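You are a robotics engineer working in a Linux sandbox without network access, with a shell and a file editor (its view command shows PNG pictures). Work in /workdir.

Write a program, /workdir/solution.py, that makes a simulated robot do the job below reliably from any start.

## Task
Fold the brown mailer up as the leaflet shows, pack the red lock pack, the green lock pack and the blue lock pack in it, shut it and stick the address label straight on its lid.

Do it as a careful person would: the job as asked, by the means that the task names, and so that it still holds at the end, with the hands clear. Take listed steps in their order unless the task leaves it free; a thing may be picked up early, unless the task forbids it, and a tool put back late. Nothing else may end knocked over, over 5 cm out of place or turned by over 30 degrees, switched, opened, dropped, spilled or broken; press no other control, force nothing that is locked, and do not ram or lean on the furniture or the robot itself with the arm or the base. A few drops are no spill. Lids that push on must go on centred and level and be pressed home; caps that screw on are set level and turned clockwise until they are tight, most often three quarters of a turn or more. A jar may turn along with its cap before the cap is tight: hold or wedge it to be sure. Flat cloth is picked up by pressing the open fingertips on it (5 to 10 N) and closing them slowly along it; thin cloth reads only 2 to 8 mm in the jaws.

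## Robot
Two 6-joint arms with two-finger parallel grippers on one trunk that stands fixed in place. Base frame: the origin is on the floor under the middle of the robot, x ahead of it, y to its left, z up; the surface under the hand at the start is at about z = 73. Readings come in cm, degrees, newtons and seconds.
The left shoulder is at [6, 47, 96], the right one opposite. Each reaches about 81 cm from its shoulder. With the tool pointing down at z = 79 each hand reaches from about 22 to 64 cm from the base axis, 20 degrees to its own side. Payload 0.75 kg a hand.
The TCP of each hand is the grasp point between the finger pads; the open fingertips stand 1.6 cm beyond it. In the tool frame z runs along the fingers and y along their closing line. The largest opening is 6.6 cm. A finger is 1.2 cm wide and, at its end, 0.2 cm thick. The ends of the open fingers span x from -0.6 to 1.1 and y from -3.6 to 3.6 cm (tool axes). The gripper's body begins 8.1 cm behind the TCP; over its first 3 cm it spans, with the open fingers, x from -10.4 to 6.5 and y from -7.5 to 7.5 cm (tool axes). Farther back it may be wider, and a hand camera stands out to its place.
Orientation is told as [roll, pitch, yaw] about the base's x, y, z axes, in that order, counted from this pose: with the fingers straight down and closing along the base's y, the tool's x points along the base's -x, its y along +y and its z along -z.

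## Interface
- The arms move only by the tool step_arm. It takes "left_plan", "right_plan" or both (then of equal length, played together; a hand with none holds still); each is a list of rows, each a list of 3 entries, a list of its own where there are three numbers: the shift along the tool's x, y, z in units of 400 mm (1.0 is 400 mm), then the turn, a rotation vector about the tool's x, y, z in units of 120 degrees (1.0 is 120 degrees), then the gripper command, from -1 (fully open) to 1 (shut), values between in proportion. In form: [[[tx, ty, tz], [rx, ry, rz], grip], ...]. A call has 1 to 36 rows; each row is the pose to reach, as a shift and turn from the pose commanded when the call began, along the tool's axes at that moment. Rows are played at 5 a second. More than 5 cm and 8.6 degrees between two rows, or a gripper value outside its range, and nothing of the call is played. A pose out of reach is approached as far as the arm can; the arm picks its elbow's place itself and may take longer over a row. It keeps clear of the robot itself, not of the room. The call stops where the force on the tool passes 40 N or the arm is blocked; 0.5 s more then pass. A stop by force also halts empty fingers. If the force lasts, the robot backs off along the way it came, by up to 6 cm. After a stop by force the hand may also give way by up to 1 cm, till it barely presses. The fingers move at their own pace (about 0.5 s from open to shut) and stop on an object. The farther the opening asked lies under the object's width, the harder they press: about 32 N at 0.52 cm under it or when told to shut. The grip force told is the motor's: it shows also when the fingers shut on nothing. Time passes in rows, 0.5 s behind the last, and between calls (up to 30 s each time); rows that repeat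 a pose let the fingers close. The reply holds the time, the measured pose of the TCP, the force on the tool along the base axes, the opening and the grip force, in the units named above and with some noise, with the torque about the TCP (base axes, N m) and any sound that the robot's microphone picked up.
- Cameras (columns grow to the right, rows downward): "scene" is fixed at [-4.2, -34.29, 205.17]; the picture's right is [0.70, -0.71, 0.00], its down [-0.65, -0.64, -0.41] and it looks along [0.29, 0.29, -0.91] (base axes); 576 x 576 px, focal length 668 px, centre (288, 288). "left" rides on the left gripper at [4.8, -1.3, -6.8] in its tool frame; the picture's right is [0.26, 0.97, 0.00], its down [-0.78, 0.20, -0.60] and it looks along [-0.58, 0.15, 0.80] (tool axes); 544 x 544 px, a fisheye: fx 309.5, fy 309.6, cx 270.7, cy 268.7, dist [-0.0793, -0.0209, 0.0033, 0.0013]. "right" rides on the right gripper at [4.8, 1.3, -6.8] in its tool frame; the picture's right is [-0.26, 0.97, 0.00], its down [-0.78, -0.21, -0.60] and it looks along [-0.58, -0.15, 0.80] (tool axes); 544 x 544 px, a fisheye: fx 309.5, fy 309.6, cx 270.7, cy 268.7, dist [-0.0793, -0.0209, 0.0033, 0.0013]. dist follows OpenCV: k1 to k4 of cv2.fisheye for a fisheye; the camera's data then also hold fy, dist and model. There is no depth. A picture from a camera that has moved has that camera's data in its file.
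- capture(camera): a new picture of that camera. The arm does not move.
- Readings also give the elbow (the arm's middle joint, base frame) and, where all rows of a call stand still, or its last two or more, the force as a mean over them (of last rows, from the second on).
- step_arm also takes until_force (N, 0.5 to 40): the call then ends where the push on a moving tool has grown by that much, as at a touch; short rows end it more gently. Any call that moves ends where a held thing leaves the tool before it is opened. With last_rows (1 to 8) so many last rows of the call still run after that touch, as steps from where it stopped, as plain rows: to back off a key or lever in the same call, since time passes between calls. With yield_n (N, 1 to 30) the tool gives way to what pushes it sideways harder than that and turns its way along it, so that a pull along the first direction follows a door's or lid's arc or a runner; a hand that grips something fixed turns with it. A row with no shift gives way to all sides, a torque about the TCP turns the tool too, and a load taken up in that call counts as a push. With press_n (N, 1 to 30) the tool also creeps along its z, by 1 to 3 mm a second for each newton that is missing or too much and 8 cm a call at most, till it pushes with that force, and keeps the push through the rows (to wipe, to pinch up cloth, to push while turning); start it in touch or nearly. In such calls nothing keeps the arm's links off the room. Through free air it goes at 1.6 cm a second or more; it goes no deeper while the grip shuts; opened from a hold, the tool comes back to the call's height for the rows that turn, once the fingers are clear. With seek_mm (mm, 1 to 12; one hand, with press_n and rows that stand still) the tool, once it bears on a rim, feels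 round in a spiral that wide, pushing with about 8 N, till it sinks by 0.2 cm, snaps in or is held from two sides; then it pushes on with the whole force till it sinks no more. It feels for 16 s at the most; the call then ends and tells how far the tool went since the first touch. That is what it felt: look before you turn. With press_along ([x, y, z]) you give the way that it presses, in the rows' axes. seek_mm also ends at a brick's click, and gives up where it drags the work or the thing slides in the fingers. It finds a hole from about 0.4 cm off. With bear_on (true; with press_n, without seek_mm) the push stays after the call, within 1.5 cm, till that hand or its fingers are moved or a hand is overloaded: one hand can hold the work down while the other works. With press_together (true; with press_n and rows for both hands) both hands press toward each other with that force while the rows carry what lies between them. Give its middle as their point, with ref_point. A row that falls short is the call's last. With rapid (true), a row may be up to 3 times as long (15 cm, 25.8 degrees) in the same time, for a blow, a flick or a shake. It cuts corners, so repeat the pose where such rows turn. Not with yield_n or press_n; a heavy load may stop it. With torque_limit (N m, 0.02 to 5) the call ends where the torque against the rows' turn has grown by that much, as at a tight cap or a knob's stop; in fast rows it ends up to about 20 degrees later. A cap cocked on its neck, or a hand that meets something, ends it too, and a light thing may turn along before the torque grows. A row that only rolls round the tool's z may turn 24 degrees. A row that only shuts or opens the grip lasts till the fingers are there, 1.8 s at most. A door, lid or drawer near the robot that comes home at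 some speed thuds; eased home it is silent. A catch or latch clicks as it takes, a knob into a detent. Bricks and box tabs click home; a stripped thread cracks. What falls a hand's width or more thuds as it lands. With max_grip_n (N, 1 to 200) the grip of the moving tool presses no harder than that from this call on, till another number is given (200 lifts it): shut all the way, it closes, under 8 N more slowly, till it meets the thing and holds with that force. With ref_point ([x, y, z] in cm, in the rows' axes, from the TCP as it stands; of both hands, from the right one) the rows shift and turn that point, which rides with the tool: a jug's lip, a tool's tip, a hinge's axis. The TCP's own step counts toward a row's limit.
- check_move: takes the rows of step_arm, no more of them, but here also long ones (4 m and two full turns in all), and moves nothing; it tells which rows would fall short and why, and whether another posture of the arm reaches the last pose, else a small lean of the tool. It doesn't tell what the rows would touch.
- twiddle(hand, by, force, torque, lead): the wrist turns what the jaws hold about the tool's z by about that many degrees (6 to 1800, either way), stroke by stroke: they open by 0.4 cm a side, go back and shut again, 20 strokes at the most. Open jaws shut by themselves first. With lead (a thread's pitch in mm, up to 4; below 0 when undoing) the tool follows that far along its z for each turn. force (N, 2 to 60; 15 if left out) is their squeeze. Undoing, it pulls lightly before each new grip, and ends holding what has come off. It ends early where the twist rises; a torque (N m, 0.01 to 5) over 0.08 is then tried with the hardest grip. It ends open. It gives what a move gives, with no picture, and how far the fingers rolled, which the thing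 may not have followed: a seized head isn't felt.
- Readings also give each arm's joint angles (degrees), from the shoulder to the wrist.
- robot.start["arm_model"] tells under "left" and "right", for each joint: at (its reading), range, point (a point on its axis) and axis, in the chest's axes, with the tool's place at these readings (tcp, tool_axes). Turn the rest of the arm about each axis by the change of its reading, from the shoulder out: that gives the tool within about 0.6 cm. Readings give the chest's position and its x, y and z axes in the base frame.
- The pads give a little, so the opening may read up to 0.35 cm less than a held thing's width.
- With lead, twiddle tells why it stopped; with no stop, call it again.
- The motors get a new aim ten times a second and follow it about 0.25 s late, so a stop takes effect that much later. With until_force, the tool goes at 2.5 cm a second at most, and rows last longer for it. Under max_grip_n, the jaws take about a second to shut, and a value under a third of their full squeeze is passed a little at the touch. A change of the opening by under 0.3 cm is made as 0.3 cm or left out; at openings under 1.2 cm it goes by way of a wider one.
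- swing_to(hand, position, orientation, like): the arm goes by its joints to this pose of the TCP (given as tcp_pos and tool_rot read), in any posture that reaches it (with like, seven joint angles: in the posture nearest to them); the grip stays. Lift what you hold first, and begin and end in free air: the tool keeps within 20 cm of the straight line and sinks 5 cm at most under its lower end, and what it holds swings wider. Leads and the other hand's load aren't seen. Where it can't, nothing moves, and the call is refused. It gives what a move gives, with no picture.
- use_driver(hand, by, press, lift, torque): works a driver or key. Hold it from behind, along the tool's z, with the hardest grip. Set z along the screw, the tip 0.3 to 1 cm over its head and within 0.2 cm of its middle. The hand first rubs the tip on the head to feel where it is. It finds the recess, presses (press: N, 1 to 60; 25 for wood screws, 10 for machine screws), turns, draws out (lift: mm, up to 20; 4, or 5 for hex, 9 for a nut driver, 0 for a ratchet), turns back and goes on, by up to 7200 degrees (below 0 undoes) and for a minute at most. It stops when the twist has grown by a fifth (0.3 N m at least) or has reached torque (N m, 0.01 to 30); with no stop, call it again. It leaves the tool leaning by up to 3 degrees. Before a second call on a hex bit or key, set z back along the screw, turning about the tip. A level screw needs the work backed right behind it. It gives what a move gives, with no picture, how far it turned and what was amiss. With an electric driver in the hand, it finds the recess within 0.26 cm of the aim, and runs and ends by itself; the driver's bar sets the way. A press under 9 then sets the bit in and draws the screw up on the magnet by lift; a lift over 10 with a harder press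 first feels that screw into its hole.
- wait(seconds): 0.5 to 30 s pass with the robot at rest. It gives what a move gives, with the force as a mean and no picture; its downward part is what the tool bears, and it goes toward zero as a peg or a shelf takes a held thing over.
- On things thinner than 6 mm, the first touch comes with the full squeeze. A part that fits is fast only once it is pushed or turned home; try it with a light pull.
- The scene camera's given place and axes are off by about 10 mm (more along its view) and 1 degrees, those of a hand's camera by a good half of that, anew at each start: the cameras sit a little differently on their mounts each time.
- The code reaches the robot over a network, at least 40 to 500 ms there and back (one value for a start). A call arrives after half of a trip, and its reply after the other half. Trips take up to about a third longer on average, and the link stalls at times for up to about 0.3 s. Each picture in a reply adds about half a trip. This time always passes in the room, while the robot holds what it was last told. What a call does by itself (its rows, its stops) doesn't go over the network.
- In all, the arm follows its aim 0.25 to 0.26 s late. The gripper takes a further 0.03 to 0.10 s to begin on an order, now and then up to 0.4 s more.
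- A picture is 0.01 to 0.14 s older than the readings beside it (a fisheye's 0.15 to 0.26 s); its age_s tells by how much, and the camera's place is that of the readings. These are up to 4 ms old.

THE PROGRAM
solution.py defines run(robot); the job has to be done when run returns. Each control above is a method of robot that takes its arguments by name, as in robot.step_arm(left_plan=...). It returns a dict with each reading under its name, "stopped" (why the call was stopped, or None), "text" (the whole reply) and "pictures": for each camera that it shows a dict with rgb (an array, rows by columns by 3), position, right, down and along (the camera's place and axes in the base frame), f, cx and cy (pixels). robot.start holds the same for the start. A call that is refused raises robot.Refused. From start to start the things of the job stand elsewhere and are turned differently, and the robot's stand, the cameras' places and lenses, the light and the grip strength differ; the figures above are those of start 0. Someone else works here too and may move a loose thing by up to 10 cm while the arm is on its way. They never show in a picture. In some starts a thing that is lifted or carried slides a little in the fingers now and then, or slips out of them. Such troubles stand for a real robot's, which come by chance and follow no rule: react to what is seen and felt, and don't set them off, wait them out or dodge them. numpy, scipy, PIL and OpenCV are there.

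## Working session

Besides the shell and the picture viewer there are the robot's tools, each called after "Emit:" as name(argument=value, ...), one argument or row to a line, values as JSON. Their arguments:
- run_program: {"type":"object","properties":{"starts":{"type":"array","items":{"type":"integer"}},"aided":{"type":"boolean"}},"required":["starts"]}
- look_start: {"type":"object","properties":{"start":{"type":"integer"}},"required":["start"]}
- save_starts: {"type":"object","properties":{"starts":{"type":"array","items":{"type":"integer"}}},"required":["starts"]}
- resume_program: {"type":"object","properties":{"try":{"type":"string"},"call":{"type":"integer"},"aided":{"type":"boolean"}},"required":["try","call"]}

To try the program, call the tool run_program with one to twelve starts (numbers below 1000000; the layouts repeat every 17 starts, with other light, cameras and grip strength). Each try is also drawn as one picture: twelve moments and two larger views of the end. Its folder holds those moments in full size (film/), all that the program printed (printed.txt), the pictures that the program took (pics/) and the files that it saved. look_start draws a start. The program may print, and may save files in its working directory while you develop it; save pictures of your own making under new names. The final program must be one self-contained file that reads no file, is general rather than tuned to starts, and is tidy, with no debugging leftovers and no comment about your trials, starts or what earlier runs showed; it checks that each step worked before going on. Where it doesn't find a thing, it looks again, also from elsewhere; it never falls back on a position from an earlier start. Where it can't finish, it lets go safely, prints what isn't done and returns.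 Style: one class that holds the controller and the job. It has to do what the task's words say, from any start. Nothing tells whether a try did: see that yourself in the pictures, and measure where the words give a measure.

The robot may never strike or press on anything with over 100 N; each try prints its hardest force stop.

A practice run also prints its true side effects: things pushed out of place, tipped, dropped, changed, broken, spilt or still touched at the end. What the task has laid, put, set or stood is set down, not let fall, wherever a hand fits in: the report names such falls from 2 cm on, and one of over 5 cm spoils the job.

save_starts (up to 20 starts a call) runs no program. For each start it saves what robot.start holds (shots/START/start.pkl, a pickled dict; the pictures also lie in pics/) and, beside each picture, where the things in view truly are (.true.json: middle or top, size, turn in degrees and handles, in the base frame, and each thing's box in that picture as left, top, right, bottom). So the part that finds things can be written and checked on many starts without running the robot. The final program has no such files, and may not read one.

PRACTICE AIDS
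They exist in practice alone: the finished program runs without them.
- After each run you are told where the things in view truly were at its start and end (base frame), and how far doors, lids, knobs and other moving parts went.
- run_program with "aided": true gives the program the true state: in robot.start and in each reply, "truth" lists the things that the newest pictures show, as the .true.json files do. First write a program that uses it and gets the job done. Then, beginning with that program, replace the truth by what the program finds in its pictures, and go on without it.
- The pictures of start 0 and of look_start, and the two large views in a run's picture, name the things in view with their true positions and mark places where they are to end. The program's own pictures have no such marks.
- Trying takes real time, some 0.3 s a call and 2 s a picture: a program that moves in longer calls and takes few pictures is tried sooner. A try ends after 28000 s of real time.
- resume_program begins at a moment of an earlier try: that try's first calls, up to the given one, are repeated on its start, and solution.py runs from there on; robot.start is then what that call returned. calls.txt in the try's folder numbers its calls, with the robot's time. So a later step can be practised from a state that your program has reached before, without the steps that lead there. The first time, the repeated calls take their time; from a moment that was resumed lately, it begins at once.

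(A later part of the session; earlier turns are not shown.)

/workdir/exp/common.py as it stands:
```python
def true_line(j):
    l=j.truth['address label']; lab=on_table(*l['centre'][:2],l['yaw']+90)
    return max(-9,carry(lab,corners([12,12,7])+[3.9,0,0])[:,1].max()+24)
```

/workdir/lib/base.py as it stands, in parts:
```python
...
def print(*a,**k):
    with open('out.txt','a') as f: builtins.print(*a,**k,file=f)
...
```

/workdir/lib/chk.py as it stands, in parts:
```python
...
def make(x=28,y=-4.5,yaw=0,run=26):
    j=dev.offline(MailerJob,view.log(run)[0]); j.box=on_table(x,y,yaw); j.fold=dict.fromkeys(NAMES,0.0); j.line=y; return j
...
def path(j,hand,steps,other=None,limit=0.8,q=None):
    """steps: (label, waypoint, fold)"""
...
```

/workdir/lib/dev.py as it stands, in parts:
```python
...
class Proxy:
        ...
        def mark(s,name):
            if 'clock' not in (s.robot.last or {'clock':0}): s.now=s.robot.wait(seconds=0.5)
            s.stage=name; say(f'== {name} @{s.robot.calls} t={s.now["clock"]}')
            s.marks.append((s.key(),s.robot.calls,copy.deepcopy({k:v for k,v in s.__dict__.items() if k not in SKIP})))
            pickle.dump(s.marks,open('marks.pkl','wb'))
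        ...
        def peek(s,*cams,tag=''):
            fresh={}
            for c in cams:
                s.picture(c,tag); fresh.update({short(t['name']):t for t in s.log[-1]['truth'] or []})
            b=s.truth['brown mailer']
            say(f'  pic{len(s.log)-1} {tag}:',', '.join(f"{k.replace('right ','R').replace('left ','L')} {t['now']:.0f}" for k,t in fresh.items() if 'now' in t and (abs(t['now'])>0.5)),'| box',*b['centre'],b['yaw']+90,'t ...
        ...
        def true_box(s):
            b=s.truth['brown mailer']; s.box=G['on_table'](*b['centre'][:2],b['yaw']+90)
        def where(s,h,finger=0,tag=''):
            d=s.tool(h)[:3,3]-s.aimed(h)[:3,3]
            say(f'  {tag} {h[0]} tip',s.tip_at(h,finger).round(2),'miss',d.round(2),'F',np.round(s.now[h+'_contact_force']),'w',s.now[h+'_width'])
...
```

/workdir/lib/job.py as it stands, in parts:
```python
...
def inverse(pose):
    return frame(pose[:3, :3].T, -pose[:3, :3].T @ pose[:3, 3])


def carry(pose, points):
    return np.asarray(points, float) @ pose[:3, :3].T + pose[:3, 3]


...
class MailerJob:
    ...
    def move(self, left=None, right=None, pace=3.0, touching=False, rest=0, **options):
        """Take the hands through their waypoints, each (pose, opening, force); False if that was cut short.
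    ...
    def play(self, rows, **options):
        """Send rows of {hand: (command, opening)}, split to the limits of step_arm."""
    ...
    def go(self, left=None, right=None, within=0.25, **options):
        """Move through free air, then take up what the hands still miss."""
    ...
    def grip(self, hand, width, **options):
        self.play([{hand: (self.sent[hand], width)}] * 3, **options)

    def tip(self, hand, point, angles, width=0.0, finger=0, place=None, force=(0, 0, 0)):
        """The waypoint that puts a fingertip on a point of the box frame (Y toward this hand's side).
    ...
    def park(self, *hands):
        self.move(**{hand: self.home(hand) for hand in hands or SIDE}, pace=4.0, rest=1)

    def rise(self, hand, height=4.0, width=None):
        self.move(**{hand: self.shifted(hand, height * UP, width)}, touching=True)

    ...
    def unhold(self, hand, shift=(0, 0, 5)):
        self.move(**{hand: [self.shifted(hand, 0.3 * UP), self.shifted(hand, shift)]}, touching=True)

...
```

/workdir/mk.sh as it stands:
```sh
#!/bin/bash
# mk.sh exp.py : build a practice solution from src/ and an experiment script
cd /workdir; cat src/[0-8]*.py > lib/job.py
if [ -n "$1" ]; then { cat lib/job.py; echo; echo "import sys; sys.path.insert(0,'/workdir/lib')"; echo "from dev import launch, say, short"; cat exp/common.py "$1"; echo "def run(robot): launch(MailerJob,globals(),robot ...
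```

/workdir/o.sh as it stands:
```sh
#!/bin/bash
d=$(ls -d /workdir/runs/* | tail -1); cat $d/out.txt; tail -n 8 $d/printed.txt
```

Emit:
resume_program(
  try="058_start4",
  call=271,
  aided=true,
)

```text
start 4: the program ran to its end; ended at 661 s after 25 calls; force stops 0; side effects: order box is still touched; order box left side is still touched; order box left inner is still touched; picture: runs/059_start4/film.png
truly, at the start (base frame, cm): brown mailer middle [28.7, -3.6, 73.1], turned -103.0 degrees; red lock pack middle [26.3, 26.7, 74.0], turned -96.0 degrees; brown mailer inside top [29.1, -3.6, 73.3], turned -103.0 degrees; green lock pack middle [37.5, 25.1, 74.0], turned 89.0 degrees; blue lock pack middle [45.9, 14.7, 74.0], turned -88.0 degrees; address label middle [49.5, -35.0, 80.5], turned -111.0 degrees; brown mailer left inner wall middle [33.1, 15.4, 73.1], turned to 0.0 degrees (shut 90.0, open 0.0); brown mailer left wall top middle [32.3, 12.0, 73.1], turned to 0.0 degrees (shut 90.0, open 0.0); brown mailer left back ear middle [40.0, 5.7, 73.1], turned to 0.0 degrees (shut 90.0, open 0.0); brown mailer left outer wall middle [31.5, 8.6, 73.1], turned to -0.0 degrees (shut 90.0, open 0.0); brown mailer right back ear middle [34.7, -16.9, 73.1], turned to 0.0 degrees (shut 90.0, open 0.0); brown mailer left lid wing middle [48.6, 2.6, 73.1], turned to 0.0 degrees (shut 90.0, open 0.0); brown mailer right outer wall middle [25.8, -15.7, 73.1], turned to -0.0 degrees (shut 90.0, open 0.0); brown mailer right wall top middle [25.0, -19.1, 73.1], turned to 0.0 degrees (shut 90.0, open 0.0); brown mailer back wall middle [37.5, -5.6, 73.1], turned to -0.0 degrees (shut 90.0, open 0.0); brown mailer right inner wall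 middle [24.3, -22.5, 73.1], turned to 0.0 degrees (shut 90.0, open 0.0)
truly, at the end (base frame, cm): brown mailer middle [38.7, 3.2, 73.2], turned -88.0 degrees; brown mailer inside top [39.1, 3.2, 73.3], turned -88.0 degrees; address label middle [49.5, -35.0, 80.5], turned -111.0 degrees; brown mailer left outer wall middle [38.4, 12.5, 76.4], turned to 90.4 degrees (shut 90.0, open 0.0); brown mailer left inner wall middle [38.4, 11.9, 76.7], turned to 119.8 degrees (shut 90.0, open 0.0); brown mailer left wall top middle [38.4, 12.1, 79.7], turned to 59.7 degrees (shut 90.0, open 0.0); brown mailer left back ear middle [42.1, 12.3, 76.5], turned to 90.0 degrees (shut 90.0, open 0.0); brown mailer front wall middle [32.4, 3.0, 76.3], turned to 82.4 degrees (shut 90.0, open 0.0); brown mailer back wall middle [45.0, 3.4, 76.3], turned to 82.8 degrees (shut 90.0, open 0.0); brown mailer left lid wing middle [48.4, 14.0, 84.2], turned to 8.2 degrees (shut 90.0, open 0.0); brown mailer lid middle [49.0, 3.5, 83.9], turned to -31.8 degrees (shut 90.0, open 0.0); brown mailer right lid wing middle [49.4, -7.0, 83.9], turned to 0.1 degrees (shut 90.0, open 0.0); brown mailer right inner wall middle [39.3, -15.9, 74.6], turned to 23.8 degrees (shut 90.0, open 0.0); brown mailer right front ear middle [31.9, -8.5, 76.0], turned to -20.6 degrees (shut 90.0, open 0.0); brown mailer right outer wall middle [39.1, -9.3, 73.2], turned to 0.9 degrees (shut 90.0, open 0.0); brown mailer right back ear middle [46.8, -7.7, 76.0], turned to -33.7 degrees (shut 90.0, open 0.0)
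truly, parts that move: brown mailer left inner wall turns from 90 (shut) to 0 (open) degrees: 0 at the start, 0 to 131.8 on the way, 119.8 at the end; brown mailer left wall top turns from 90 (shut) to 0 (open) degrees: 0 at the start, -3.5 to 62.7 on the way, 59.7 at the end; brown mailer left back ear turns from 90 (shut) to 0 (open) degrees: 0 at the start, 0 to 104.8 on the way, 90 at the end; brown mailer left outer wall turns from 90 (shut) to 0 (open) degrees: -0 at the start, -0 to 92.1 on the way, 90.4 at the end; brown mailer right back ear turns from 90 (shut) to 0 (open) degrees: 0 at the start, -42.6 to 0 on the way, -33.7 at the end; brown mailer left lid wing turns from 90 (shut) to 0 (open) degrees: 0 at the start, 0 to 8.2 on the way, 8.2 at the end; brown mailer right outer wall turns from 90 (shut) to 0 (open) degrees: -0 at the start, -0 to 0.9 on the way, 0.9 at the end; brown mailer right wall top turns from 90 (shut) to 0 (open) degrees: 0 at the start, 0 to 1 on the way, 1 at the end
```

```bash
cd /workdir && ./o.sh; python3 lib/view.py - "range(len(L))" 4 400
```

```text
resumed 0.01 058_start4 pinched
  pic0 : Linner 120, Louter 90, Ltop 60, Lfront ear 90, Lback ear 90, front 82, back 83, Lwing 8, lid -31 | box 38.6 2.5 73.3 0.0 tilt 1
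   l tip [-0.39  8.49  2.82] miss [-0.08  0.09  0.02] F [-0.  1. -6.] w 0.82
23.9
  pic1 : Linner 120, Louter 90, Ltop 60, Lfront ear 90, Lback ear 90, front 82, back 83, Lwing 8, lid -31 | box 38.4 2.7 73.2 0.0 tilt 0
  15 l tip [-0.37  8.46  2.75] miss [-0.07  0.07  0.25] F [-2.  2. 30.] w 0.82
  pic2 : Linner 119, Louter 90, Ltop 60, Lfront ear 90, Lback ear 90, front 82, back 83, Lwing 8, lid -32 | box 38.5 2.7 73.1 0.0 tilt 0
  25 l tip [-0.36  8.47  2.75] miss [-0.06  0.08  0.25] F [-4.  5. 36.] w 0.82
  pic3 : Linner 118, Louter 90, Ltop 61, Lfront ear 90, Lback ear 90, front 82, back 83, Lwing 8, lid -32 | box 38.5 2.7 73.1 0.0 tilt 0
  32 l tip [-0.36  8.48  2.74] miss [-0.06  0.09  0.24] F [-2.  3. 39.] w 0.82
  pic4 : Linner 117, Louter 90, Ltop 62, Lfront ear 90, Lback ear 90, front 82, back 83, Lwing 8, lid -32 | box 38.5 2.7 73.1 0.0 tilt 0
  -10 l tip [-0.33  8.44  2.84] miss [-0.03 -0.07 -0.16] F [-6.  9.  3.] w 1.5
  pic5 : Linner 118, Louter 90, Ltop 55, Lfront ear 90, Lback ear 90, front 82, back 83, Lwing 8, lid -32 | box 38.6 3.1 73.2 1.0 tilt 0
  -10 l tip [-0.75 10.48  0.07] miss [-0.41  1.9  -2.49] F [ 4. -5.  6.] w 1.53
  pic6 : Louter 90, Linner 119, Lfront ear 90, Ltop 60, Lback ear 90, front 82, back 83, Lwing 8, lid -32 | box 38.5 4.8 73.1 1.0 tilt 0
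  -20 l tip [-0.17  8.49  2.87] miss [ 0.12 -0.07 -0.15] F [-8. 10.  2.] w 1.97
  pic7 : Louter 90, Linner 120, Lfront ear 90, Ltop 55, Lback ear 90, front 82, back 83, Lwing 8, lid -32 | box 38.8 3.3 74.8 1.0 tilt 8
  -20 l tip [-0.69  9.83  0.1 ] miss [-0.36  1.35 -2.44] F [  5. -10.   8.] w 2.24
  pic8 : Louter 90, Linner 120, Lfront ear 90, Ltop 60, Lback ear 90, front 82, back 83, Lwing 8, lid -32 | box 38.5 3.9 73.1 2.0 tilt 0
  -30 l tip [-0.21  8.6   3.06] miss [0.08 0.05 0.04] F [-7. 12.  3.] w 2.48
  pic9 : Louter 90, Linner 119, Lfront ear 90, Ltop 59, Lback ear 90, front 82, back 83, Lwing 8, lid -32 | box 38.8 3.0 74.9 0.0 tilt 8
  -30 l tip [-0.55  9.17  0.19] miss [-0.23  0.81 -2.3 ] F [ 5. -8.  8.] w 2.96
  pic10 : Louter 90, Linner 120, Lfront ear 90, Ltop 60, Lback ear 90, front 82, back 83, Lwing 8, lid -32 | box 38.7 3.2 73.2 2.0 tilt 0
  pic11 : Louter 90, Linner 120, Lfront ear 90, Ltop 60, Lback ear 90, front 82, back 83, Lwing 8, lid -32, Rinner 24, Rfront ear -21, Router 1 | box 38.7 3.2 73.2 2.0 tilt 0
end @296 t=660.1
```

View /workdir/tmp/a.png

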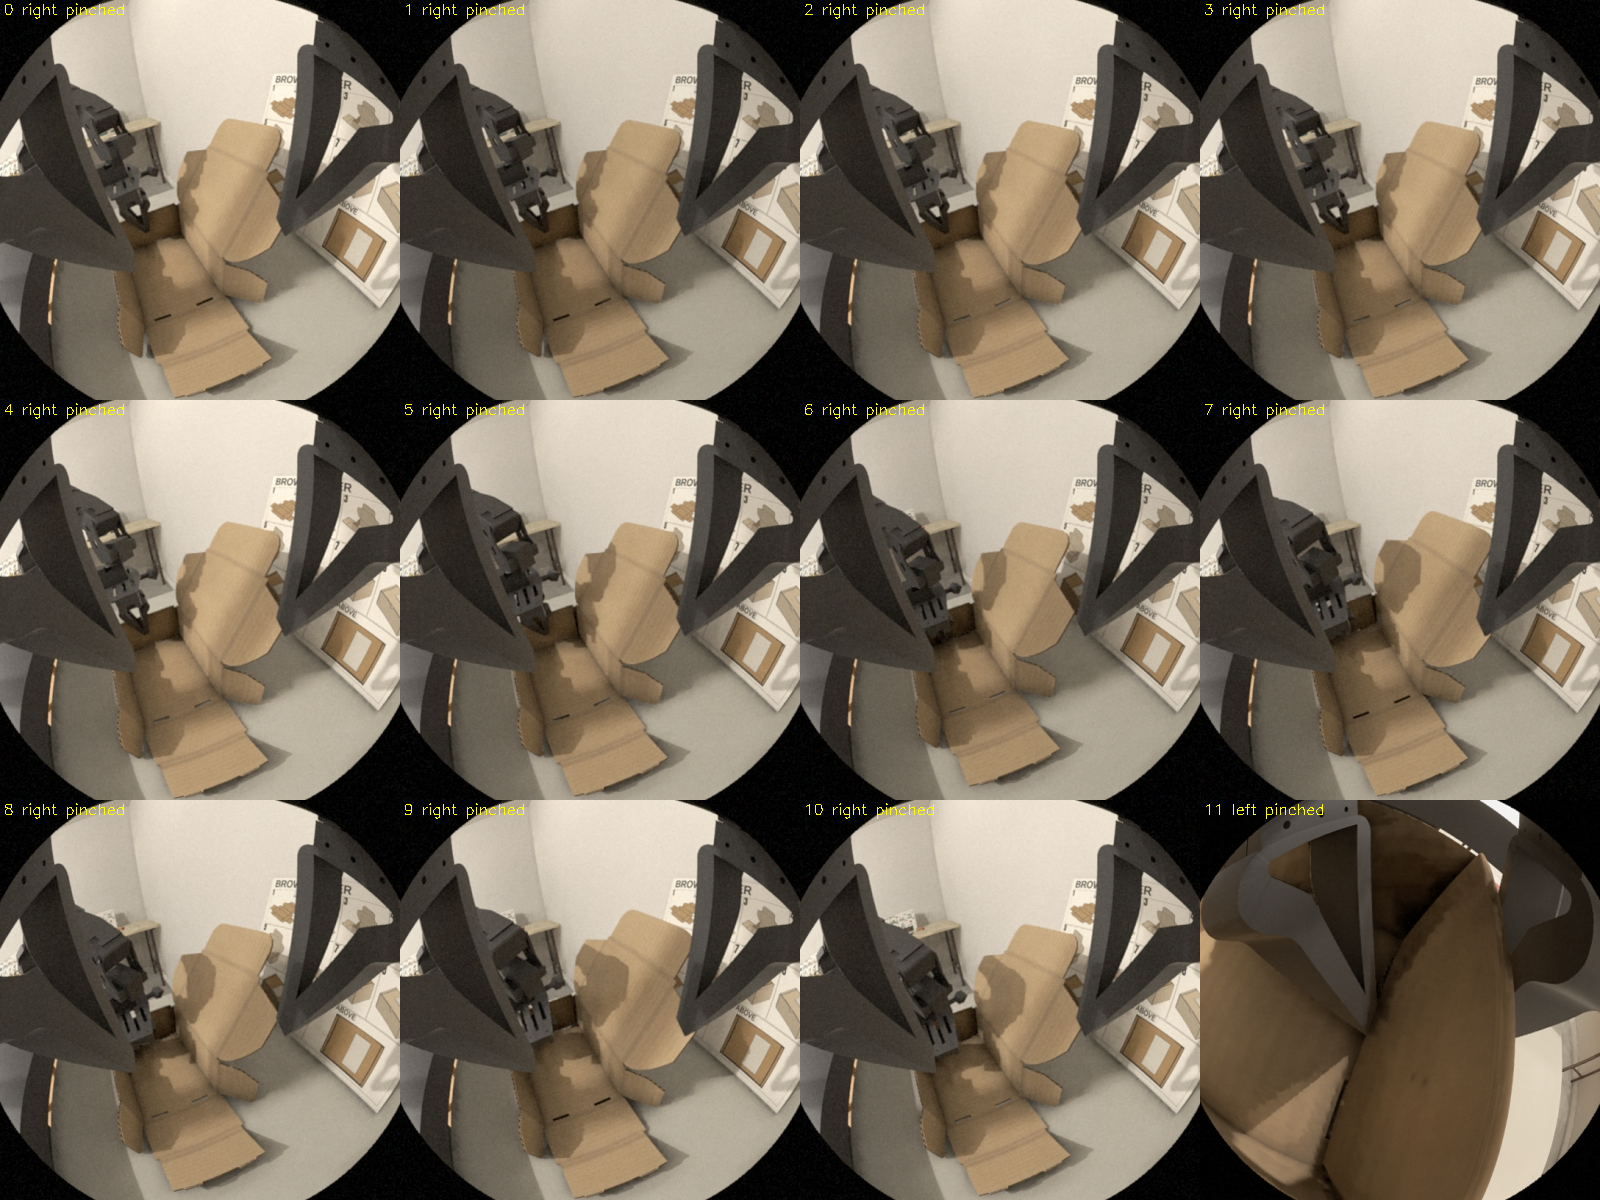

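```bash
cd /workdir && cat > tmp/p10.py <<'E'
import sys; sys.path.insert(0,'/workdir/lib')
from chk import *
j=make(38.5,2.5)
j.fold.update({'front':83,'back':83,'lid':-30,'left wing':8,'left front ear':90,'right front ear':73,'left back ear':90,'right back ear':73,'left inner':120,'left top':60,'left outer':90,'right inner':22})
h='left';o='right'
for X,ah,sp in ((-0.3,-3,180),(1.5,0,180),(1,12,180),(-1.5,-15,0),(-1.5,-5,0)):
  H=j.tip(h,[X,8.45,2.8],[0,ah,sp],0.9,-1 if sp else 1); print(); path(j,h,[('H',H,{})],limit=0.5)
  for x,l,a,s in ((-3.5,48,-10,0),(-3.5,40,-20,0),(-3.5,35,-10,-90),(-3.5,45,-10,-90),(3.5,45,5,0),(3.5,40,0,-90)):
    path(j,o,[(f'{x} {l} {a} {s}',j.tip(o,[x,-9.3,6.8],[l,a,s]),{})],H,limit=0.3)
E
python3 tmp/p10.py
```

```text
       H reach 0.0 q [  49   38   89   -3   50 -129] table 9.5 plat 7.3 xmax 44  {'f+:Lfront ear': 0.3, 'f+:Lback ear': 0.4, 'f+:Linner': 0.0, 'f-:Lfront ear': 0.3, 'f-:Lback ear': 0.4, 'f-:Louter': -0.0, 'f-:Ltop': 0.2}
-3.5 48 -10 0 reach 0.0 q [59 47 80 67 14  3] table 7.1 plat 8.6 xmax 45 hands -1.7 {'f+:Lfront ear': 0.3, 'f+:Louter': 0.2, 'f+:Ltop': 0.1, 'f+:Linner': 0.2, 'f-:Lfront ear': 0.1, 'f-:Louter': 0.2, 'f-:Ltop': -0.1, 'f-:Linner': -0.2}
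-3.5 40 -20 0 reach 0.0 q [ 64  47  78 -13  12  83] table 8.2 plat 6.9 xmax 43 hands -0.9 {'f+:Lfront ear': 0.3, 'f+:Louter': 0.2, 'f+:Ltop': 0.1, 'f+:Linner': 0.3, 'f-:Lfront ear': 0.1, 'f-:Louter': 0.1, 'f-:Ltop': -0.1, 'f-:Linner': -0.1}
-3.5 35 -10 -90 reach 0.0 q [ 61  49  70  15  27 143] table 8.3 plat 7.4 xmax 41 hands -2.7 {'f+:Lfront ear': -0.1, 'f+:Louter': 0.3, 'f+:Ltop': -0.2, 'f+:Linner': -0.2, 'f-:Lfront ear': -0.1, 'f-:Louter': 0.3, 'f-:Ltop': -0.1, 'f-:Linner': -0.2}
-3.5 45 -10 -90 reach 0.0 q [ 60  47  79  51  15 109] table 5.5 plat 7.4 xmax 41 hands -2.1 {'f+:Lfront ear': -0.1, 'f+:Louter': 0.2, 'f+:Ltop': -0.2, 'f+:Linner': -0.2, 'f-:Lfront ear': -0.1, 'f-:Louter': 0.2, 'f-:Ltop': -0.1, 'f-:Linner': -0.3, 'd405:front': -0.6}
3.5 45 5 0 reach 0.0 q [49 63 45 45 48 23] table 7.9 plat 18.4 xmax 55 hands -1.4 {'f+:Louter': 0.2, 'f+:Ltop': 0.1, 'f+:Linner': 0.3, 'f-:Lback ear': 0.2, 'f-:Louter': 0.2, 'f-:Ltop': -0.1, 'f-:Linner': -0.1, 'd405:lid': -2.4, 'd405:tuck': -2.5}
3.5 40 0 -90 reach 0.0 q [ 51  60  48  35  44 121] table 7.3 plat 16.4 xmax 50 hands -1.7 {'f+:Lback ear': -0.0, 'f+:Ltop': -0.2, 'f+:Linner': -0.3, 'f-:Lback ear': -0.0, 'f-:Ltop': -0.2, 'f-:Linner': -0.2, 'rail:lid': -0.1}

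       H reach 0.0 q [  46   42   83    0   55 -134] table 9.7 plat 9.9 xmax 46  {'f+:Lback ear': 0.3, 'f+:Linner': 0.1, 'f-:Lback ear': 0.3, 'f-:Louter': -0.0, 'f-:Ltop': 0.2}
-3.5 48 -10 0 reach 0.0 q [59 47 80 67 14  3] table 7.1 plat 8.6 xmax 45 hands -0.3 {'f+:Lfront ear': 0.3, 'f+:Louter': 0.2, 'f+:Ltop': 0.1, 'f+:Linner': 0.2, 'f-:Lfront ear': 0.1, 'f-:Louter': 0.2, 'f-:Ltop': -0.1, 'f-:Linner': -0.2}
-3.5 40 -20 0 reach 0.0 q [ 64  47  78 -13  12  83] table 8.2 plat 6.9 xmax 43 hands -0.9 {'f+:Lfront ear': 0.3, 'f+:Louter': 0.2, 'f+:Ltop': 0.1, 'f+:Linner': 0.3, 'f-:Lfront ear': 0.1, 'f-:Louter': 0.1, 'f-:Ltop': -0.1, 'f-:Linner': -0.1}
-3.5 35 -10 -90 reach 0.0 q [ 61  49  70  15  27 143] table 8.3 plat 7.4 xmax 41 hands -2.2 {'f+:Lfront ear': -0.1, 'f+:Louter': 0.3, 'f+:Ltop': -0.2, 'f+:Linner': -0.2, 'f-:Lfront ear': -0.1, 'f-:Louter': 0.3, 'f-:Ltop': -0.1, 'f-:Linner': -0.2}
-3.5 45 -10 -90 reach 0.0 q [ 60  47  79  51  15 109] table 5.5 plat 7.4 xmax 41 hands -1.7 {'f+:Lfront ear': -0.1, 'f+:Louter': 0.2, 'f+:Ltop': -0.2, 'f+:Linner': -0.2, 'f-:Lfront ear': -0.1, 'f-:Louter': 0.2, 'f-:Ltop': -0.1, 'f-:Linner': -0.3, 'd405:front': -0.6}
3.5 45 5 0 reach 0.0 q [49 63 45 45 48 23] table 7.9 plat 18.4 xmax 55 hands -2.2 {'f+:Louter': 0.2, 'f+:Ltop': 0.1, 'f+:Linner': 0.3, 'f-:Lback ear': 0.2, 'f-:Louter': 0.2, 'f-:Ltop': -0.1, 'f-:Linner': -0.1, 'd405:lid': -2.4, 'd405:tuck': -2.5}
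3.5 40 0 -90 reach 0.0 q [ 51  60  48  35  44 121] table 7.3 plat 16.4 xmax 50 hands -2.8 {'f+:Lback ear': -0.0, 'f+:Ltop': -0.2, 'f+:Linner': -0.3, 'f-:Lback ear': -0.0, 'f-:Ltop': -0.2, 'f-:Linner': -0.2, 'rail:lid': -0.1}

       H reach 0.0 q [  43   47   74    9   69 -141] table 9.0 plat 12.0 xmax 48  {'f+:Lback ear': 0.3, 'f+:Linner': 0.0, 'f-:Lback ear': 0.3, 'f-:Louter': -0.0, 'f-:Ltop': 0.2, 'fish:lid': 0.0, 'fish:Lwing': -0.4}
-3.5 48 -10 0 reach 0.0 q [59 47 80 67 14  3] table 7.1 plat 8.6 xmax 45 hands -1.1 {'f+:Lfront ear': 0.3, 'f+:Louter': 0.2, 'f+:Ltop': 0.1, 'f+:Linner': 0.2, 'f-:Lfront ear': 0.1, 'f-:Louter': 0.2, 'f-:Ltop': -0.1, 'f-:Linner': -0.2}
-3.5 40 -20 0 reach 0.0 q [ 64  47  78 -13  12  83] table 8.2 plat 6.9 xmax 43 hands -1.8 {'f+:Lfront ear': 0.3, 'f+:Louter': 0.2, 'f+:Ltop': 0.1, 'f+:Linner': 0.3, 'f-:Lfront ear': 0.1, 'f-:Louter': 0.1, 'f-:Ltop': -0.1, 'f-:Linner': -0.1}
-3.5 35 -10 -90 reach 0.0 q [ 61  49  70  15  27 143] table 8.3 plat 7.4 xmax 41 hands -2.2 {'f+:Lfront ear': -0.1, 'f+:Louter': 0.3, 'f+:Ltop': -0.2, 'f+:Linner': -0.2, 'f-:Lfront ear': -0.1, 'f-:Louter': 0.3, 'f-:Ltop': -0.1, 'f-:Linner': -0.2}
-3.5 45 -10 -90 reach 0.0 q [ 60  47  79  51  15 109] table 5.5 plat 7.4 xmax 41 hands -1.4 {'f+:Lfront ear': -0.1, 'f+:Louter': 0.2, 'f+:Ltop': -0.2, 'f+:Linner': -0.2, 'f-:Lfront ear': -0.1, 'f-:Louter': 0.2, 'f-:Ltop': -0.1, 'f-:Linner': -0.3, 'd405:front': -0.6}
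3.5 45 5 0 reach 0.0 q [49 63 45 45 48 23] table 7.9 plat 18.4 xmax 55 hands -2.6 {'f+:Louter': 0.2, 'f+:Ltop': 0.1, 'f+:Linner': 0.3, 'f-:Lback ear': 0.2, 'f-:Louter': 0.2, 'f-:Ltop': -0.1, 'f-:Linner': -0.1, 'd405:lid': -2.4, 'd405:tuck': -2.5}
3.5 40 0 -90 reach 0.0 q [ 51  60  48  35  44 121] table 7.3 plat 16.4 xmax 50 hands -2.6 {'f+:Lback ear': -0.0, 'f+:Ltop': -0.2, 'f+:Linner': -0.3, 'f-:Lback ear': -0.0, 'f-:Ltop': -0.2, 'f-:Linner': -0.2, 'rail:lid': -0.1}

       H reach 0.0 q [ 54  35  99 -19  39  68] table 8.8 plat 9.7 xmax 46  {'f+:Lfront ear': 0.3, 'f+:Louter': -0.0, 'f+:Ltop': 0.2, 'f-:Lfront ear': 0.3, 'f-:Linner': 0.0}
-3.5 48 -10 0 reach 0.0 q [59 47 80 67 14  3] table 7.1 plat 8.6 xmax 45 hands -2.1 {'f+:Lfront ear': 0.3, 'f+:Louter': 0.2, 'f+:Ltop': 0.1, 'f+:Linner': 0.2, 'f-:Lfront ear': 0.1, 'f-:Louter': 0.2, 'f-:Ltop': -0.1, 'f-:Linner': -0.2}
-3.5 40 -20 0 reach 0.0 q [ 64  47  78 -13  12  83] table 8.2 plat 6.9 xmax 43 hands -3.2 {'f+:Lfront ear': 0.3, 'f+:Louter': 0.2, 'f+:Ltop': 0.1, 'f+:Linner': 0.3, 'f-:Lfront ear': 0.1, 'f-:Louter': 0.1, 'f-:Ltop': -0.1, 'f-:Linner': -0.1}
-3.5 35 -10 -90 reach 0.0 q [ 61  49  70  15  27 143] table 8.3 plat 7.4 xmax 41 hands -3.1 {'f+:Lfront ear': -0.1, 'f+:Louter': 0.3, 'f+:Ltop': -0.2, 'f+:Linner': -0.2, 'f-:Lfront ear': -0.1, 'f-:Louter': 0.3, 'f-:Ltop': -0.1, 'f-:Linner': -0.2}
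-3.5 45 -10 -90 reach 0.0 q [ 60  47  79  51  15 109] table 5.5 plat 7.4 xmax 41 hands -2.5 {'f+:Lfront ear': -0.1, 'f+:Louter': 0.2, 'f+:Ltop': -0.2, 'f+:Linner': -0.2, 'f-:Lfront ear': -0.1, 'f-:Louter': 0.2, 'f-:Ltop': -0.1, 'f-:Linner': -0.3, 'd405:front': -0.6}
3.5 45 5 0 reach 0.0 q [49 63 45 45 48 23] table 7.9 plat 18.4 xmax 55 hands -1.5 {'f+:Louter': 0.2, 'f+:Ltop': 0.1, 'f+:Linner': 0.3, 'f-:Lback ear': 0.2, 'f-:Louter': 0.2, 'f-:Ltop': -0.1, 'f-:Linner': -0.1, 'd405:lid': -2.4, 'd405:tuck': -2.5}
3.5 40 0 -90 reach 0.0 q [ 51  60  48  35  44 121] table 7.3 plat 16.4 xmax 50 hands -2.2 {'f+:Lback ear': -0.0, 'f+:Ltop': -0.2, 'f+:Linner': -0.3, 'f-:Lback ear': -0.0, 'f-:Ltop': -0.2, 'f-:Linner': -0.2, 'rail:lid': -0.1}

       H reach 0.0 q [50 37 92 -5 48 54] table 9.5 plat 11.6 xmax 48  {'f+:Lfront ear': 0.3, 'f+:Louter': -0.0, 'f+:Ltop': 0.2, 'f-:Lfront ear': 0.3, 'f-:Linner': 0.0}
-3.5 48 -10 0 reach 0.0 q [59 47 80 67 14  3] table 7.1 plat 8.6 xmax 45 hands -1.9 {'f+:Lfront ear': 0.3, 'f+:Louter': 0.2, 'f+:Ltop': 0.1, 'f+:Linner': 0.2, 'f-:Lfront ear': 0.1, 'f-:Louter': 0.2, 'f-:Ltop': -0.1, 'f-:Linner': -0.2}
-3.5 40 -20 0 reach 0.0 q [ 64  47  78 -13  12  83] table 8.2 plat 6.9 xmax 43 hands -2.1 {'f+:Lfront ear': 0.3, 'f+:Louter': 0.2, 'f+:Ltop': 0.1, 'f+:Linner': 0.3, 'f-:Lfront ear': 0.1, 'f-:Louter': 0.1, 'f-:Ltop': -0.1, 'f-:Linner': -0.1}
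-3.5 35 -10 -90 reach 0.0 q [ 61  49  70  15  27 143] table 8.3 plat 7.4 xmax 41 hands -3.1 {'f+:Lfront ear': -0.1, 'f+:Louter': 0.3, 'f+:Ltop': -0.2, 'f+:Linner': -0.2, 'f-:Lfront ear': -0.1, 'f-:Louter': 0.3, 'f-:Ltop': -0.1, 'f-:Linner': -0.2}
-3.5 45 -10 -90 reach 0.0 q [ 60  47  79  51  15 109] table 5.5 plat 7.4 xmax 41 hands -2.2 {'f+:Lfront ear': -0.1, 'f+:Louter': 0.2, 'f+:Ltop': -0.2, 'f+:Linner': -0.2, 'f-:Lfront ear': -0.1, 'f-:Louter': 0.2, 'f-:Ltop': -0.1, 'f-:Linner': -0.3, 'd405:front': -0.6}
3.5 45 5 0 reach 0.0 q [49 63 45 45 48 23] table 7.9 plat 18.4 xmax 55 hands -1.3 {'f+:Louter': 0.2, 'f+:Ltop': 0.1, 'f+:Linner': 0.3, 'f-:Lback ear': 0.2, 'f-:Louter': 0.2, 'f-:Ltop': -0.1, 'f-:Linner': -0.1, 'd405:lid': -2.4, 'd405:tuck': -2.5}
3.5 40 0 -90 reach 0.0 q [ 51  60  48  35  44 121] table 7.3 plat 16.4 xmax 50 hands -2.1 {'f+:Lback ear': -0.0, 'f+:Ltop': -0.2, 'f+:Linner': -0.3, 'f-:Lback ear': -0.0, 'f-:Ltop': -0.2, 'f-:Linner': -0.2, 'rail:lid': -0.1}
```

```bash
cd /workdir && cat > exp/e30.py <<'E'
def script(j):
    h='left'; o='right'
    def C(y,z,lean,w,f=1,F=(0,0,0)): return j.tip(h,[-0.3,y,z],[lean,-3,180],w,f,force=F)
    j.unhold(o,(0,-8,10))
    j.move(**{h:C(8.3,2.8,0,1.25,-1)},pace=1,touching=True,rest=2); j.peek(o)
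    j.move(**{o:[j.tip(o,[-9,3,z],[30,0,0]) for z in (10,5)]})
    j.move(**{o:j.tip(o,[-6.3,3,5],[30,0,0])},pace=1,touching=True,rest=2); j.where(o); j.peek(h)
    j.move(**{o:[j.tip(o,[-9,3,z],[30,0,0]) for z in (5,12)]+[j.tip(o,[-5,18,14],[40,0,0]),j.tip(o,[14,18,12],[58,0,0]),j.tip(o,[14,6,12],[58,0,0])]}); j.peek(h)
    j.move(**{o:j.tip(o,[9.2,6,12],[58,0,0])},pace=1,touching=True,rest=2); j.where(o); j.peek(h)
    j.move(**{o:[j.tip(o,[14,6,12],[58,0,0]),j.tip(o,[14,18,12],[58,0,0])]}); j.park(o); j.peek(o)
    j.mark('upright')
    j.grip(h,0.3); j.where(h,-1); j.peek(o)
    j.move(**{h:C(8.45,2.5,0,0.3,-1,(0,0,-20))},pace=1,touching=True,rest=2); j.where(h,-1); j.peek(o)
    j.move(**{h:C(8.45,2.8,0,0.3,-1)},pace=1,touching=True,rest=2)
    j.now=j.robot.wait(seconds=5)
    for w in (1.5,3,6.6): j.grip(h,w); j.peek(o)
    j.rise(h,8); j.park(h); j.peek(o,h)
E
./mk.sh exp/e30.py
```

```text
(no output)
```

Emit:
resume_program(
  try="058_start4",
  call=271,
  aided=true,
)

```text
start 4: the program ran to its end; ended at 674 s after 30 calls; force stops 0; side effects: none; picture: runs/060_start4/film.png
truly, at the start (base frame, cm): brown mailer middle [28.7, -3.6, 73.1], turned -103.0 degrees; red lock pack middle [26.3, 26.7, 74.0], turned -96.0 degrees; brown mailer inside top [29.1, -3.6, 73.3], turned -103.0 degrees; green lock pack middle [37.5, 25.1, 74.0], turned 89.0 degrees; blue lock pack middle [45.9, 14.7, 74.0], turned -88.0 degrees; address label middle [49.5, -35.0, 80.5], turned -111.0 degrees; brown mailer left inner wall middle [33.1, 15.4, 73.1], turned to 0.0 degrees (shut 90.0, open 0.0); brown mailer left wall top middle [32.3, 12.0, 73.1], turned to 0.0 degrees (shut 90.0, open 0.0); brown mailer left back ear middle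 [40.0, 5.7, 73.1], turned to 0.0 degrees (shut 90.0, open 0.0); brown mailer left outer wall middle [31.5, 8.6, 73.1], turned to -0.0 degrees (shut 90.0, open 0.0); brown mailer right back ear middle [34.7, -16.9, 73.1], turned to 0.0 degrees (shut 90.0, open 0.0); brown mailer left lid wing middle [48.6, 2.6, 73.1], turned to 0.0 degrees (shut 90.0, open 0.0); brown mailer right outer wall middle [25.8, -15.7, 73.1], turned to -0.0 degrees (shut 90.0, open 0.0); brown mailer right wall top middle [25.0, -19.1, 73.1], turned to 0.0 degrees (shut 90.0, open 0.0); brown mailer back wall middle [37.5, -5.6, 73.1], turned to -0.0 degrees (shut 90.0, open 0.0); brown mailer right inner wall middle [24.3, -22.5, 73.1], turned to 0.0 degrees (shut 90.0, open 0.0)
truly, at the end (base frame, cm): brown mailer middle [38.7, 2.6, 73.1], turned -90.0 degrees; red lock pack middle [55.7, 18.9, 76.0], turned 180.0 degrees; brown mailer inside top [39.1, 2.6, 73.3], turned -90.0 degrees; green lock pack middle [55.7, 19.8, 74.0], turned -179.0 degrees; blue lock pack middle [56.9, 27.0, 74.0], turned 0.0 degrees; address label middle [49.5, -35.0, 80.5], turned -111.0 degrees; brown mailer left lid wing middle [47.3, 13.2, 84.6], turned to 8.2 degrees (shut 90.0, open 0.0); brown mailer right lid wing middle [47.5, -7.9, 84.6], turned to 6.5 degrees (shut 90.0, open 0.0); brown mailer left inner wall middle [38.6, 13.1, 80.0], turned to 71.3 degrees (shut 90.0, open 0.0); brown mailer left wall top middle [38.6, 16.0, 78.4], turned to 34.0 degrees (shut 90.0, open 0.0); brown mailer left outer wall middle [38.6, 13.9, 75.6], turned to 50.6 degrees (shut 90.0, open 0.0); brown mailer right inner wall middle [38.8, -16.5, 74.5], turned to 23.6 degrees (shut 90.0, open 0.0); brown mailer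 left back ear middle [41.9, 11.8, 76.2], turned to 86.4 degrees (shut 90.0, open 0.0); brown mailer left front ear middle [34.9, 12.0, 76.5], turned to 80.5 degrees (shut 90.0, open 0.0); brown mailer tuck flap middle [52.1, 2.7, 91.6], turned to 0.2 degrees (shut 90.0, open 0.0); brown mailer lid middle [47.6, 2.7, 84.4], turned to -30.8 degrees (shut 90.0, open 0.0)
truly, parts that move: brown mailer left inner wall turns from 90 (shut) to 0 (open) degrees: 0 at the start, 0 to 121.1 on the way, 71.3 at the end; brown mailer left wall top turns from 90 (shut) to 0 (open) degrees: 0 at the start, 0 to 60 on the way, 34 at the end; brown mailer left back ear turns from 90 (shut) to 0 (open) degrees: 0 at the start, 0 to 90 on the way, 86.4 at the end; brown mailer left outer wall turns from 90 (shut) to 0 (open) degrees: -0 at the start, -0 to 90.4 on the way, 50.6 at the end; brown mailer right back ear turns from 90 (shut) to 0 (open) degrees: 0 at the start, -42.5 to 0 on the way, -42.1 at the end; brown mailer left lid wing turns from 90 (shut) to 0 (open) degrees: 0 at the start, 0 to 8.2 on the way, 8.2 at the end; brown mailer right outer wall turns from 90 (shut) to 0 (open) degrees: -0 at the start, -0 to 0.5 on the way, 0.5 at the end; brown mailer right wall top turns from 90 (shut) to 0 (open) degrees: 0 at the start, 0 to 0.9 on the way, 0.6 at the end
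```

```bash
cd /workdir && ./o.sh; python3 lib/view.py - "range(len(L))" 4 300
```

```text
resumed 0.01 058_start4 pinched
  pic0 : Linner 118, Louter 90, Ltop 56, Lfront ear 90, Lback ear 90, front 82, Rfront ear -20, back 83, Rinner 24, Rtop 1, Lwing 8 | box 38.4 3.0 73.1 0.0 tilt 0
   r tip [-6.38  3.11  4.9 ] miss [-0.08 -0.11 -0.1 ] F [-7. -9.  2.] w 0.0
  pic1 : Linner 120, Louter 90, Ltop 55, Lfront ear 90, Lback ear 90, front 82, Rfront ear -20, back 83, Lwing 8, Rtop 1, lid -32, Rinner 24 | box 39.7 3.5 73.2 6.0 tilt 0
  pic2 : Linner 121, Louter 90, Ltop 56, Lfront ear 90, Lback ear 90, Rwing 3, front 82, Rback ear -42, back 87, Lwing 8, lid -31, Rinner 24 | box 41.1 4.0 73.2 17.0 tilt 0
   r tip [13.03  9.31 13.18] miss [ 3.72 -3.3   1.17] F [14. -4.  3.] w 0.0
  pic3 : Linner 120, Louter 90, Ltop 56, Lfront ear 90, Rwing 20, front 82, Lwing 8, back 91, Rback ear -42, lid -23, Rinner 24, Rtop 1 | box 41.0 4.1 73.2 17.0 tilt 0
  pic4 : Linner 120, Louter 90, Ltop 57, Lfront ear 90, front 82, back 91, Lwing 8, lid -30, Rwing 6, Rfront ear -20, Rinner 24, Rback ear -42 | box 40.7 3.8 73.2 14.0 tilt 0
== upright @285 t=648.1
   l tip [-0.41  8.89  2.93] miss [-0.11  0.36  0.14] F [-3.  2.  1.] w 0.82
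  pic5 : Linner 121, Louter 90, Ltop 59, Lfront ear 90, front 82, back 91, Lwing 8, lid -31, Rwing 6, Rinner 24, Rback ear -42, Rfront ear -20, Rtop 1 | box 38.4 3.1 73.4 -1.0 tilt 1
   l tip [-0.48  8.86  2.73] miss [-0.17  0.64  0.24] F [-8. 13. 31.] w 0.82
  pic6 : Linner 120, Louter 90, Ltop 60, Lfront ear 90, front 82, back 91, Lwing 8, lid -31, Rwing 6, Rinner 24, Rfront ear -20, Rback ear -42 | box 38.5 3.1 73.1 0.0 tilt 0
  pic7 : Linner 118, Louter 90, Ltop 52, Lfront ear 90, front 82, back 91, Lwing 8, lid -31, Rwing 6, Rinner 24, Rfront ear -20, Rtop 1, Rback ear -42 | box 38.7 2.4 73.5 1.0 tilt 3
  pic8 : Linner 104, Ltop 43, Louter 88, Lfront ear 89, front 82, back 90, Lwing 8, lid -31, Rwing 6, Rinner 24, Rfront ear -20, Rback ear -42 | box 38.8 2.8 73.1 0.0 tilt 0
  pic9 : Linner 91, Ltop 39, Louter 85, Lfront ear 88, front 82, back 90, Lwing 8, lid -31, Rwing 6, Rinner 24, Rfront ear -20, Rback ear -42 | box 38.8 2.8 73.1 0.0 tilt 0
  pic11 : Lwing 8, Rwing 6, Linner 71, Ltop 34, Louter 51, Rinner 24, Lback ear 86, Lfront ear 80, lid -31, Rback ear -42, Rtop 1, Rfront ear -20 | box 38.7 2.6 73.1 0.0 tilt 0
end @301 t=673.0
```

View /workdir/tmp/a.png

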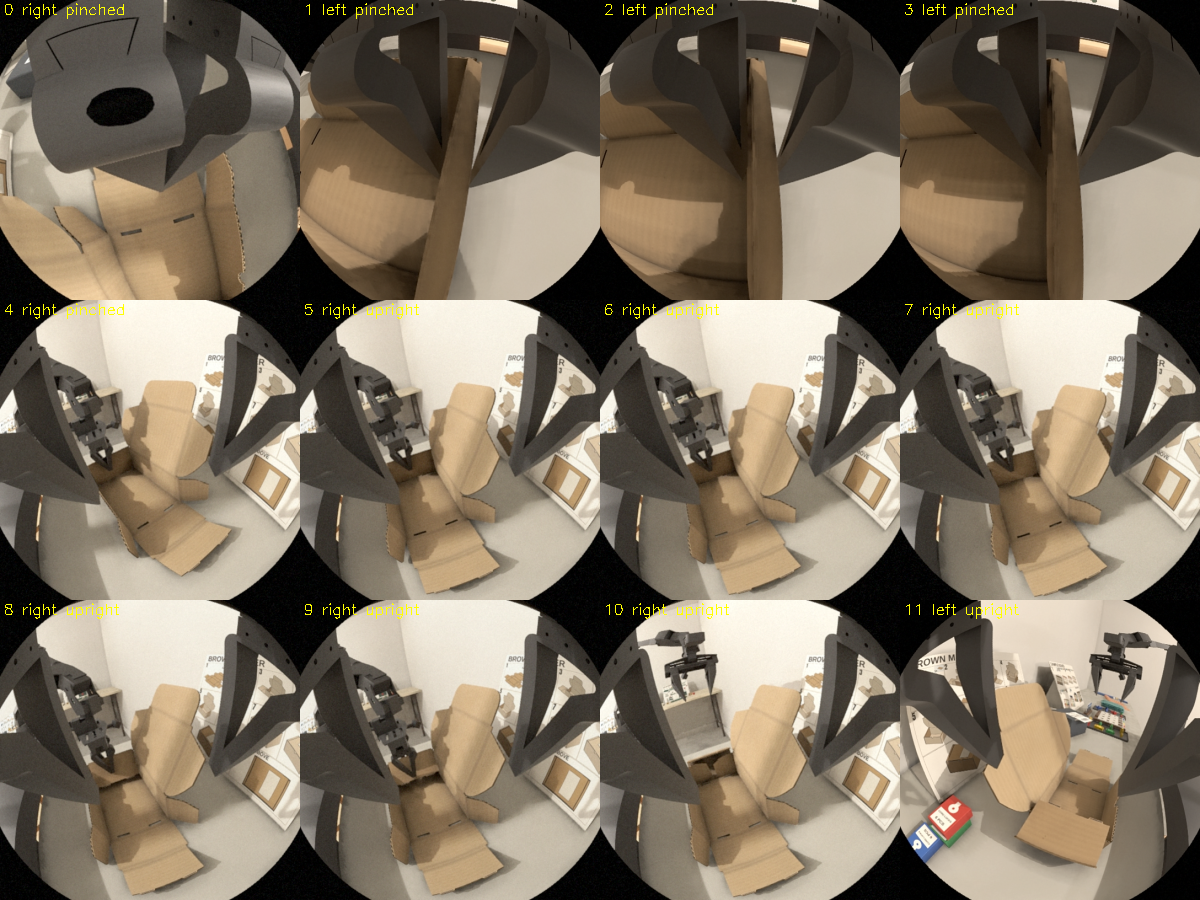

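```bash
cd /workdir && cat > exp/e30.py <<'E'
def script(j):
    h='left'; o='right'
    def C(y,z,lean,w,f=1,F=(0,0,0)): return j.tip(h,[-0.3,y,z],[lean,-3,180],w,f,force=F)
    j.grip(h,0.3); j.move(**{h:C(8.6,2.8,0,0.3,-1,(0,0,-8))},pace=1,touching=True,rest=2)
    j.move(**{h:C(8.5,2.8,0,1.6,-1)},pace=1,touching=True,rest=2); j.peek(o); j.true_box()
    # straddle the front wall
    def S(x,z,w,F=0): return j.tip(o,[x,4.5,z],[15,3,-90],w,-1,force=(0,0,-F))
    j.go(**{o:[S(-8,12,5.5),S(-8,2,5.5)]}); j.where(o,-1); j.where(o,1); j.peek(h)
    j.move(**{o:[S(-8,0.6,5.5),S(-8,0.6,5.5,12)]},pace=1,touching=True); j.where(o,1)
    j.play([{o:(j.sent[o],3.3)}]*3); j.where(o,-1); j.peek(h)
    j.mark('held')
    j.grip(h,0.3); j.where(h,-1); j.peek(h)
    for N in (8,14,20):
        j.grip(h,1.6); j.move(**{h:C(8.3,3.6,0,1.6,-1)},pace=1,touching=True)
        j.grip(h,0,max_grip_n=N); j.peek(h)
        j.move(**{h:C(8.45,2.0,0,0,-1,(0,0,-min(2*N-8,25)))},pace=0.5,touching=True); j.where(h,-1,N); j.peek(h)
        j.move(**{h:C(8.45,2.0,0,0,-1)},pace=0.5,touching=True)
E
./mk.sh exp/e30.py; python3 - <<'E'
import sys; sys.path.insert(0,'/workdir/lib')
from chk import *
j=make(38.5,3)
for f in (-1,1): print(carry(inverse(j.box)@j.tip('right',[-8,4.5,1],[15,3,-90],5.5,-1)[0],[0.25,f*2.85,1.6]))
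j.fold.update({'front':83,'back':90,'lid':-30,'left front ear':90,'left back ear':90,'left inner':120,'left top':60,'left outer':90,'right inner':22,'right front ear':-20})
path(j,'right',[('s',j.tip('right',[-8,4.5,0.6],[15,3,-90],5.5,-1),{})],j.tip('left',[-0.3,8.45,2.8],[0,-3,180],1.6,-1))
E
```

```text
[-8.  -4.5  1. ]
[-2.3 -4.4  0.7]
       s reach 0.0 q [ 54  45  84  17  42 132] table 6.1 plat 8.2 xmax 42 hands 2.2 {'f+:base': -0.1}
```

```bash
cd /workdir && python3 - <<'E'
s=open('exp/e30.py').read()
a=s.index("    def S("); b=s.index("    j.mark('held')")
s=s[:a]+'''    def S(z,w,F=0): return j.tip(o,[-2.3,4.5,z],[15,3,-90],w,1,force=(0,0,-F))
    j.go(**{o:[S(12,6.2),S(1.5,6.2)]})
    j.move(**{o:[S(0.3,6.2),S(0.3,6.2,12),S(0.3,3.3,12)]},pace=0.5,touching=True,rest=3); j.where(o,1); j.where(o,-1); j.peek(h)
'''+s[b:]
open('exp/e30.py','w').write(s)
E
./mk.sh exp/e30.py
```

```text
(no output)
```

Emit:
resume_program(
  try="060_start4",
  call=285,
  aided=true,
)

```text
start 4: the program ran to its end; ended at 696 s after 31 calls; force stops 1, the hardest at 40 N; side effects: order box left side is still touched; order box left inner is still touched; picture: runs/061_start4/film.png
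truly, at the start (base frame, cm): brown mailer middle [28.7, -3.6, 73.1], turned -103.0 degrees; red lock pack middle [26.3, 26.7, 74.0], turned -96.0 degrees; brown mailer inside top [29.1, -3.6, 73.3], turned -103.0 degrees; green lock pack middle [37.5, 25.1, 74.0], turned 89.0 degrees; blue lock pack middle [45.9, 14.7, 74.0], turned -88.0 degrees; address label middle [49.5, -35.0, 80.5], turned -111.0 degrees; brown mailer left inner wall middle [33.1, 15.4, 73.1], turned to 0.0 degrees (shut 90.0, open 0.0); brown mailer left wall top middle [32.3, 12.0, 73.1], turned to 0.0 degrees (shut 90.0, open 0.0); brown mailer left back ear middle [40.0, 5.7, 73.1], turned to 0.0 degrees (shut 90.0, open 0.0); brown mailer left outer wall middle [31.5, 8.6, 73.1], turned to -0.0 degrees (shut 90.0, open 0.0); brown mailer right back ear middle [34.7, -16.9, 73.1], turned to 0.0 degrees (shut 90.0, open 0.0); brown mailer left lid wing middle [48.6, 2.6, 73.1], turned to 0.0 degrees (shut 90.0, open 0.0); brown mailer right outer wall middle [25.8, -15.7, 73.1], turned to -0.0 degrees (shut 90.0, open 0.0); brown mailer right wall top middle [25.0, -19.1, 73.1], turned to 0.0 degrees (shut 90.0, open 0.0); brown mailer back wall middle [37.5, -5.6, 73.1], turned to -0.0 degrees (shut 90.0, open 0.0); brown mailer right inner wall middle [24.3, -22.5, 73.1], turned to 0.0 degrees (shut 90.0, open 0.0)
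truly, at the end (base frame, cm): brown mailer middle [39.7, 3.1, 73.1], turned -91.0 degrees; brown mailer inside top [40.1, 3.1, 73.3], turned -91.0 degrees; address label middle [49.5, -35.0, 80.5], turned -111.0 degrees; brown mailer left inner wall middle [39.8, 11.8, 76.7], turned to 119.4 degrees (shut 90.0, open 0.0); brown mailer left outer wall middle [39.8, 12.4, 76.3], turned to 90.4 degrees (shut 90.0, open 0.0); brown mailer left wall top middle [39.8, 12.1, 79.6], turned to 60.2 degrees (shut 90.0, open 0.0); brown mailer left back ear middle [43.0, 12.0, 76.1], turned to 90.0 degrees (shut 90.0, open 0.0); brown mailer front wall middle [33.7, 3.2, 76.3], turned to 89.1 degrees (shut 90.0, open 0.0); brown mailer right front ear middle [32.8, -8.3, 76.2], turned to -16.2 degrees (shut 90.0, open 0.0); brown mailer right outer wall middle [39.5, -9.4, 73.2], turned to -0.0 degrees (shut 90.0, open 0.0); brown mailer back wall middle [45.5, 3.0, 76.3], turned to 90.4 degrees (shut 90.0, open 0.0); brown mailer left lid wing middle [48.4, 13.5, 84.6], turned to 8.2 degrees (shut 90.0, open 0.0); brown mailer right wall top middle [39.5, -12.9, 73.2], turned to 0.7 degrees (shut 90.0, open 0.0); brown mailer right back ear middle [47.2, -8.0, 76.2], turned to -42.0 degrees (shut 90.0, open 0.0); brown mailer right inner wall middle [39.4, -16.1, 74.4], turned to 23.8 degrees (shut 90.0, open 0.0); brown mailer lid middle [48.5, 3.0, 84.4], turned to -31.2 degrees (shut 90.0, open 0.0)
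truly, parts that move: brown mailer left inner wall turns from 90 (shut) to 0 (open) degrees: 0 at the start, 0 to 124.8 on the way, 119.4 at the end; brown mailer left wall top turns from 90 (shut) to 0 (open) degrees: 0 at the start, 0 to 60.5 on the way, 60.2 at the end; brown mailer left back ear turns from 90 (shut) to 0 (open) degrees: 0 at the start, 0 to 90.1 on the way, 90 at the end; brown mailer left outer wall turns from 90 (shut) to 0 (open) degrees: -0 at the start, -0 to 90.5 on the way, 90.4 at the end; brown mailer right back ear turns from 90 (shut) to 0 (open) degrees: 0 at the start, -42.5 to 0 on the way, -42 at the end; brown mailer left lid wing turns from 90 (shut) to 0 (open) degrees: 0 at the start, 0 to 8.2 on the way, 8.2 at the end; brown mailer right outer wall turns from 90 (shut) to 0 (open) degrees: -0 at the start, -0 to 0.4 on the way, -0 at the end; brown mailer right wall top turns from 90 (shut) to 0 (open) degrees: 0 at the start, 0 to 0.9 on the way, 0.7 at the end
```

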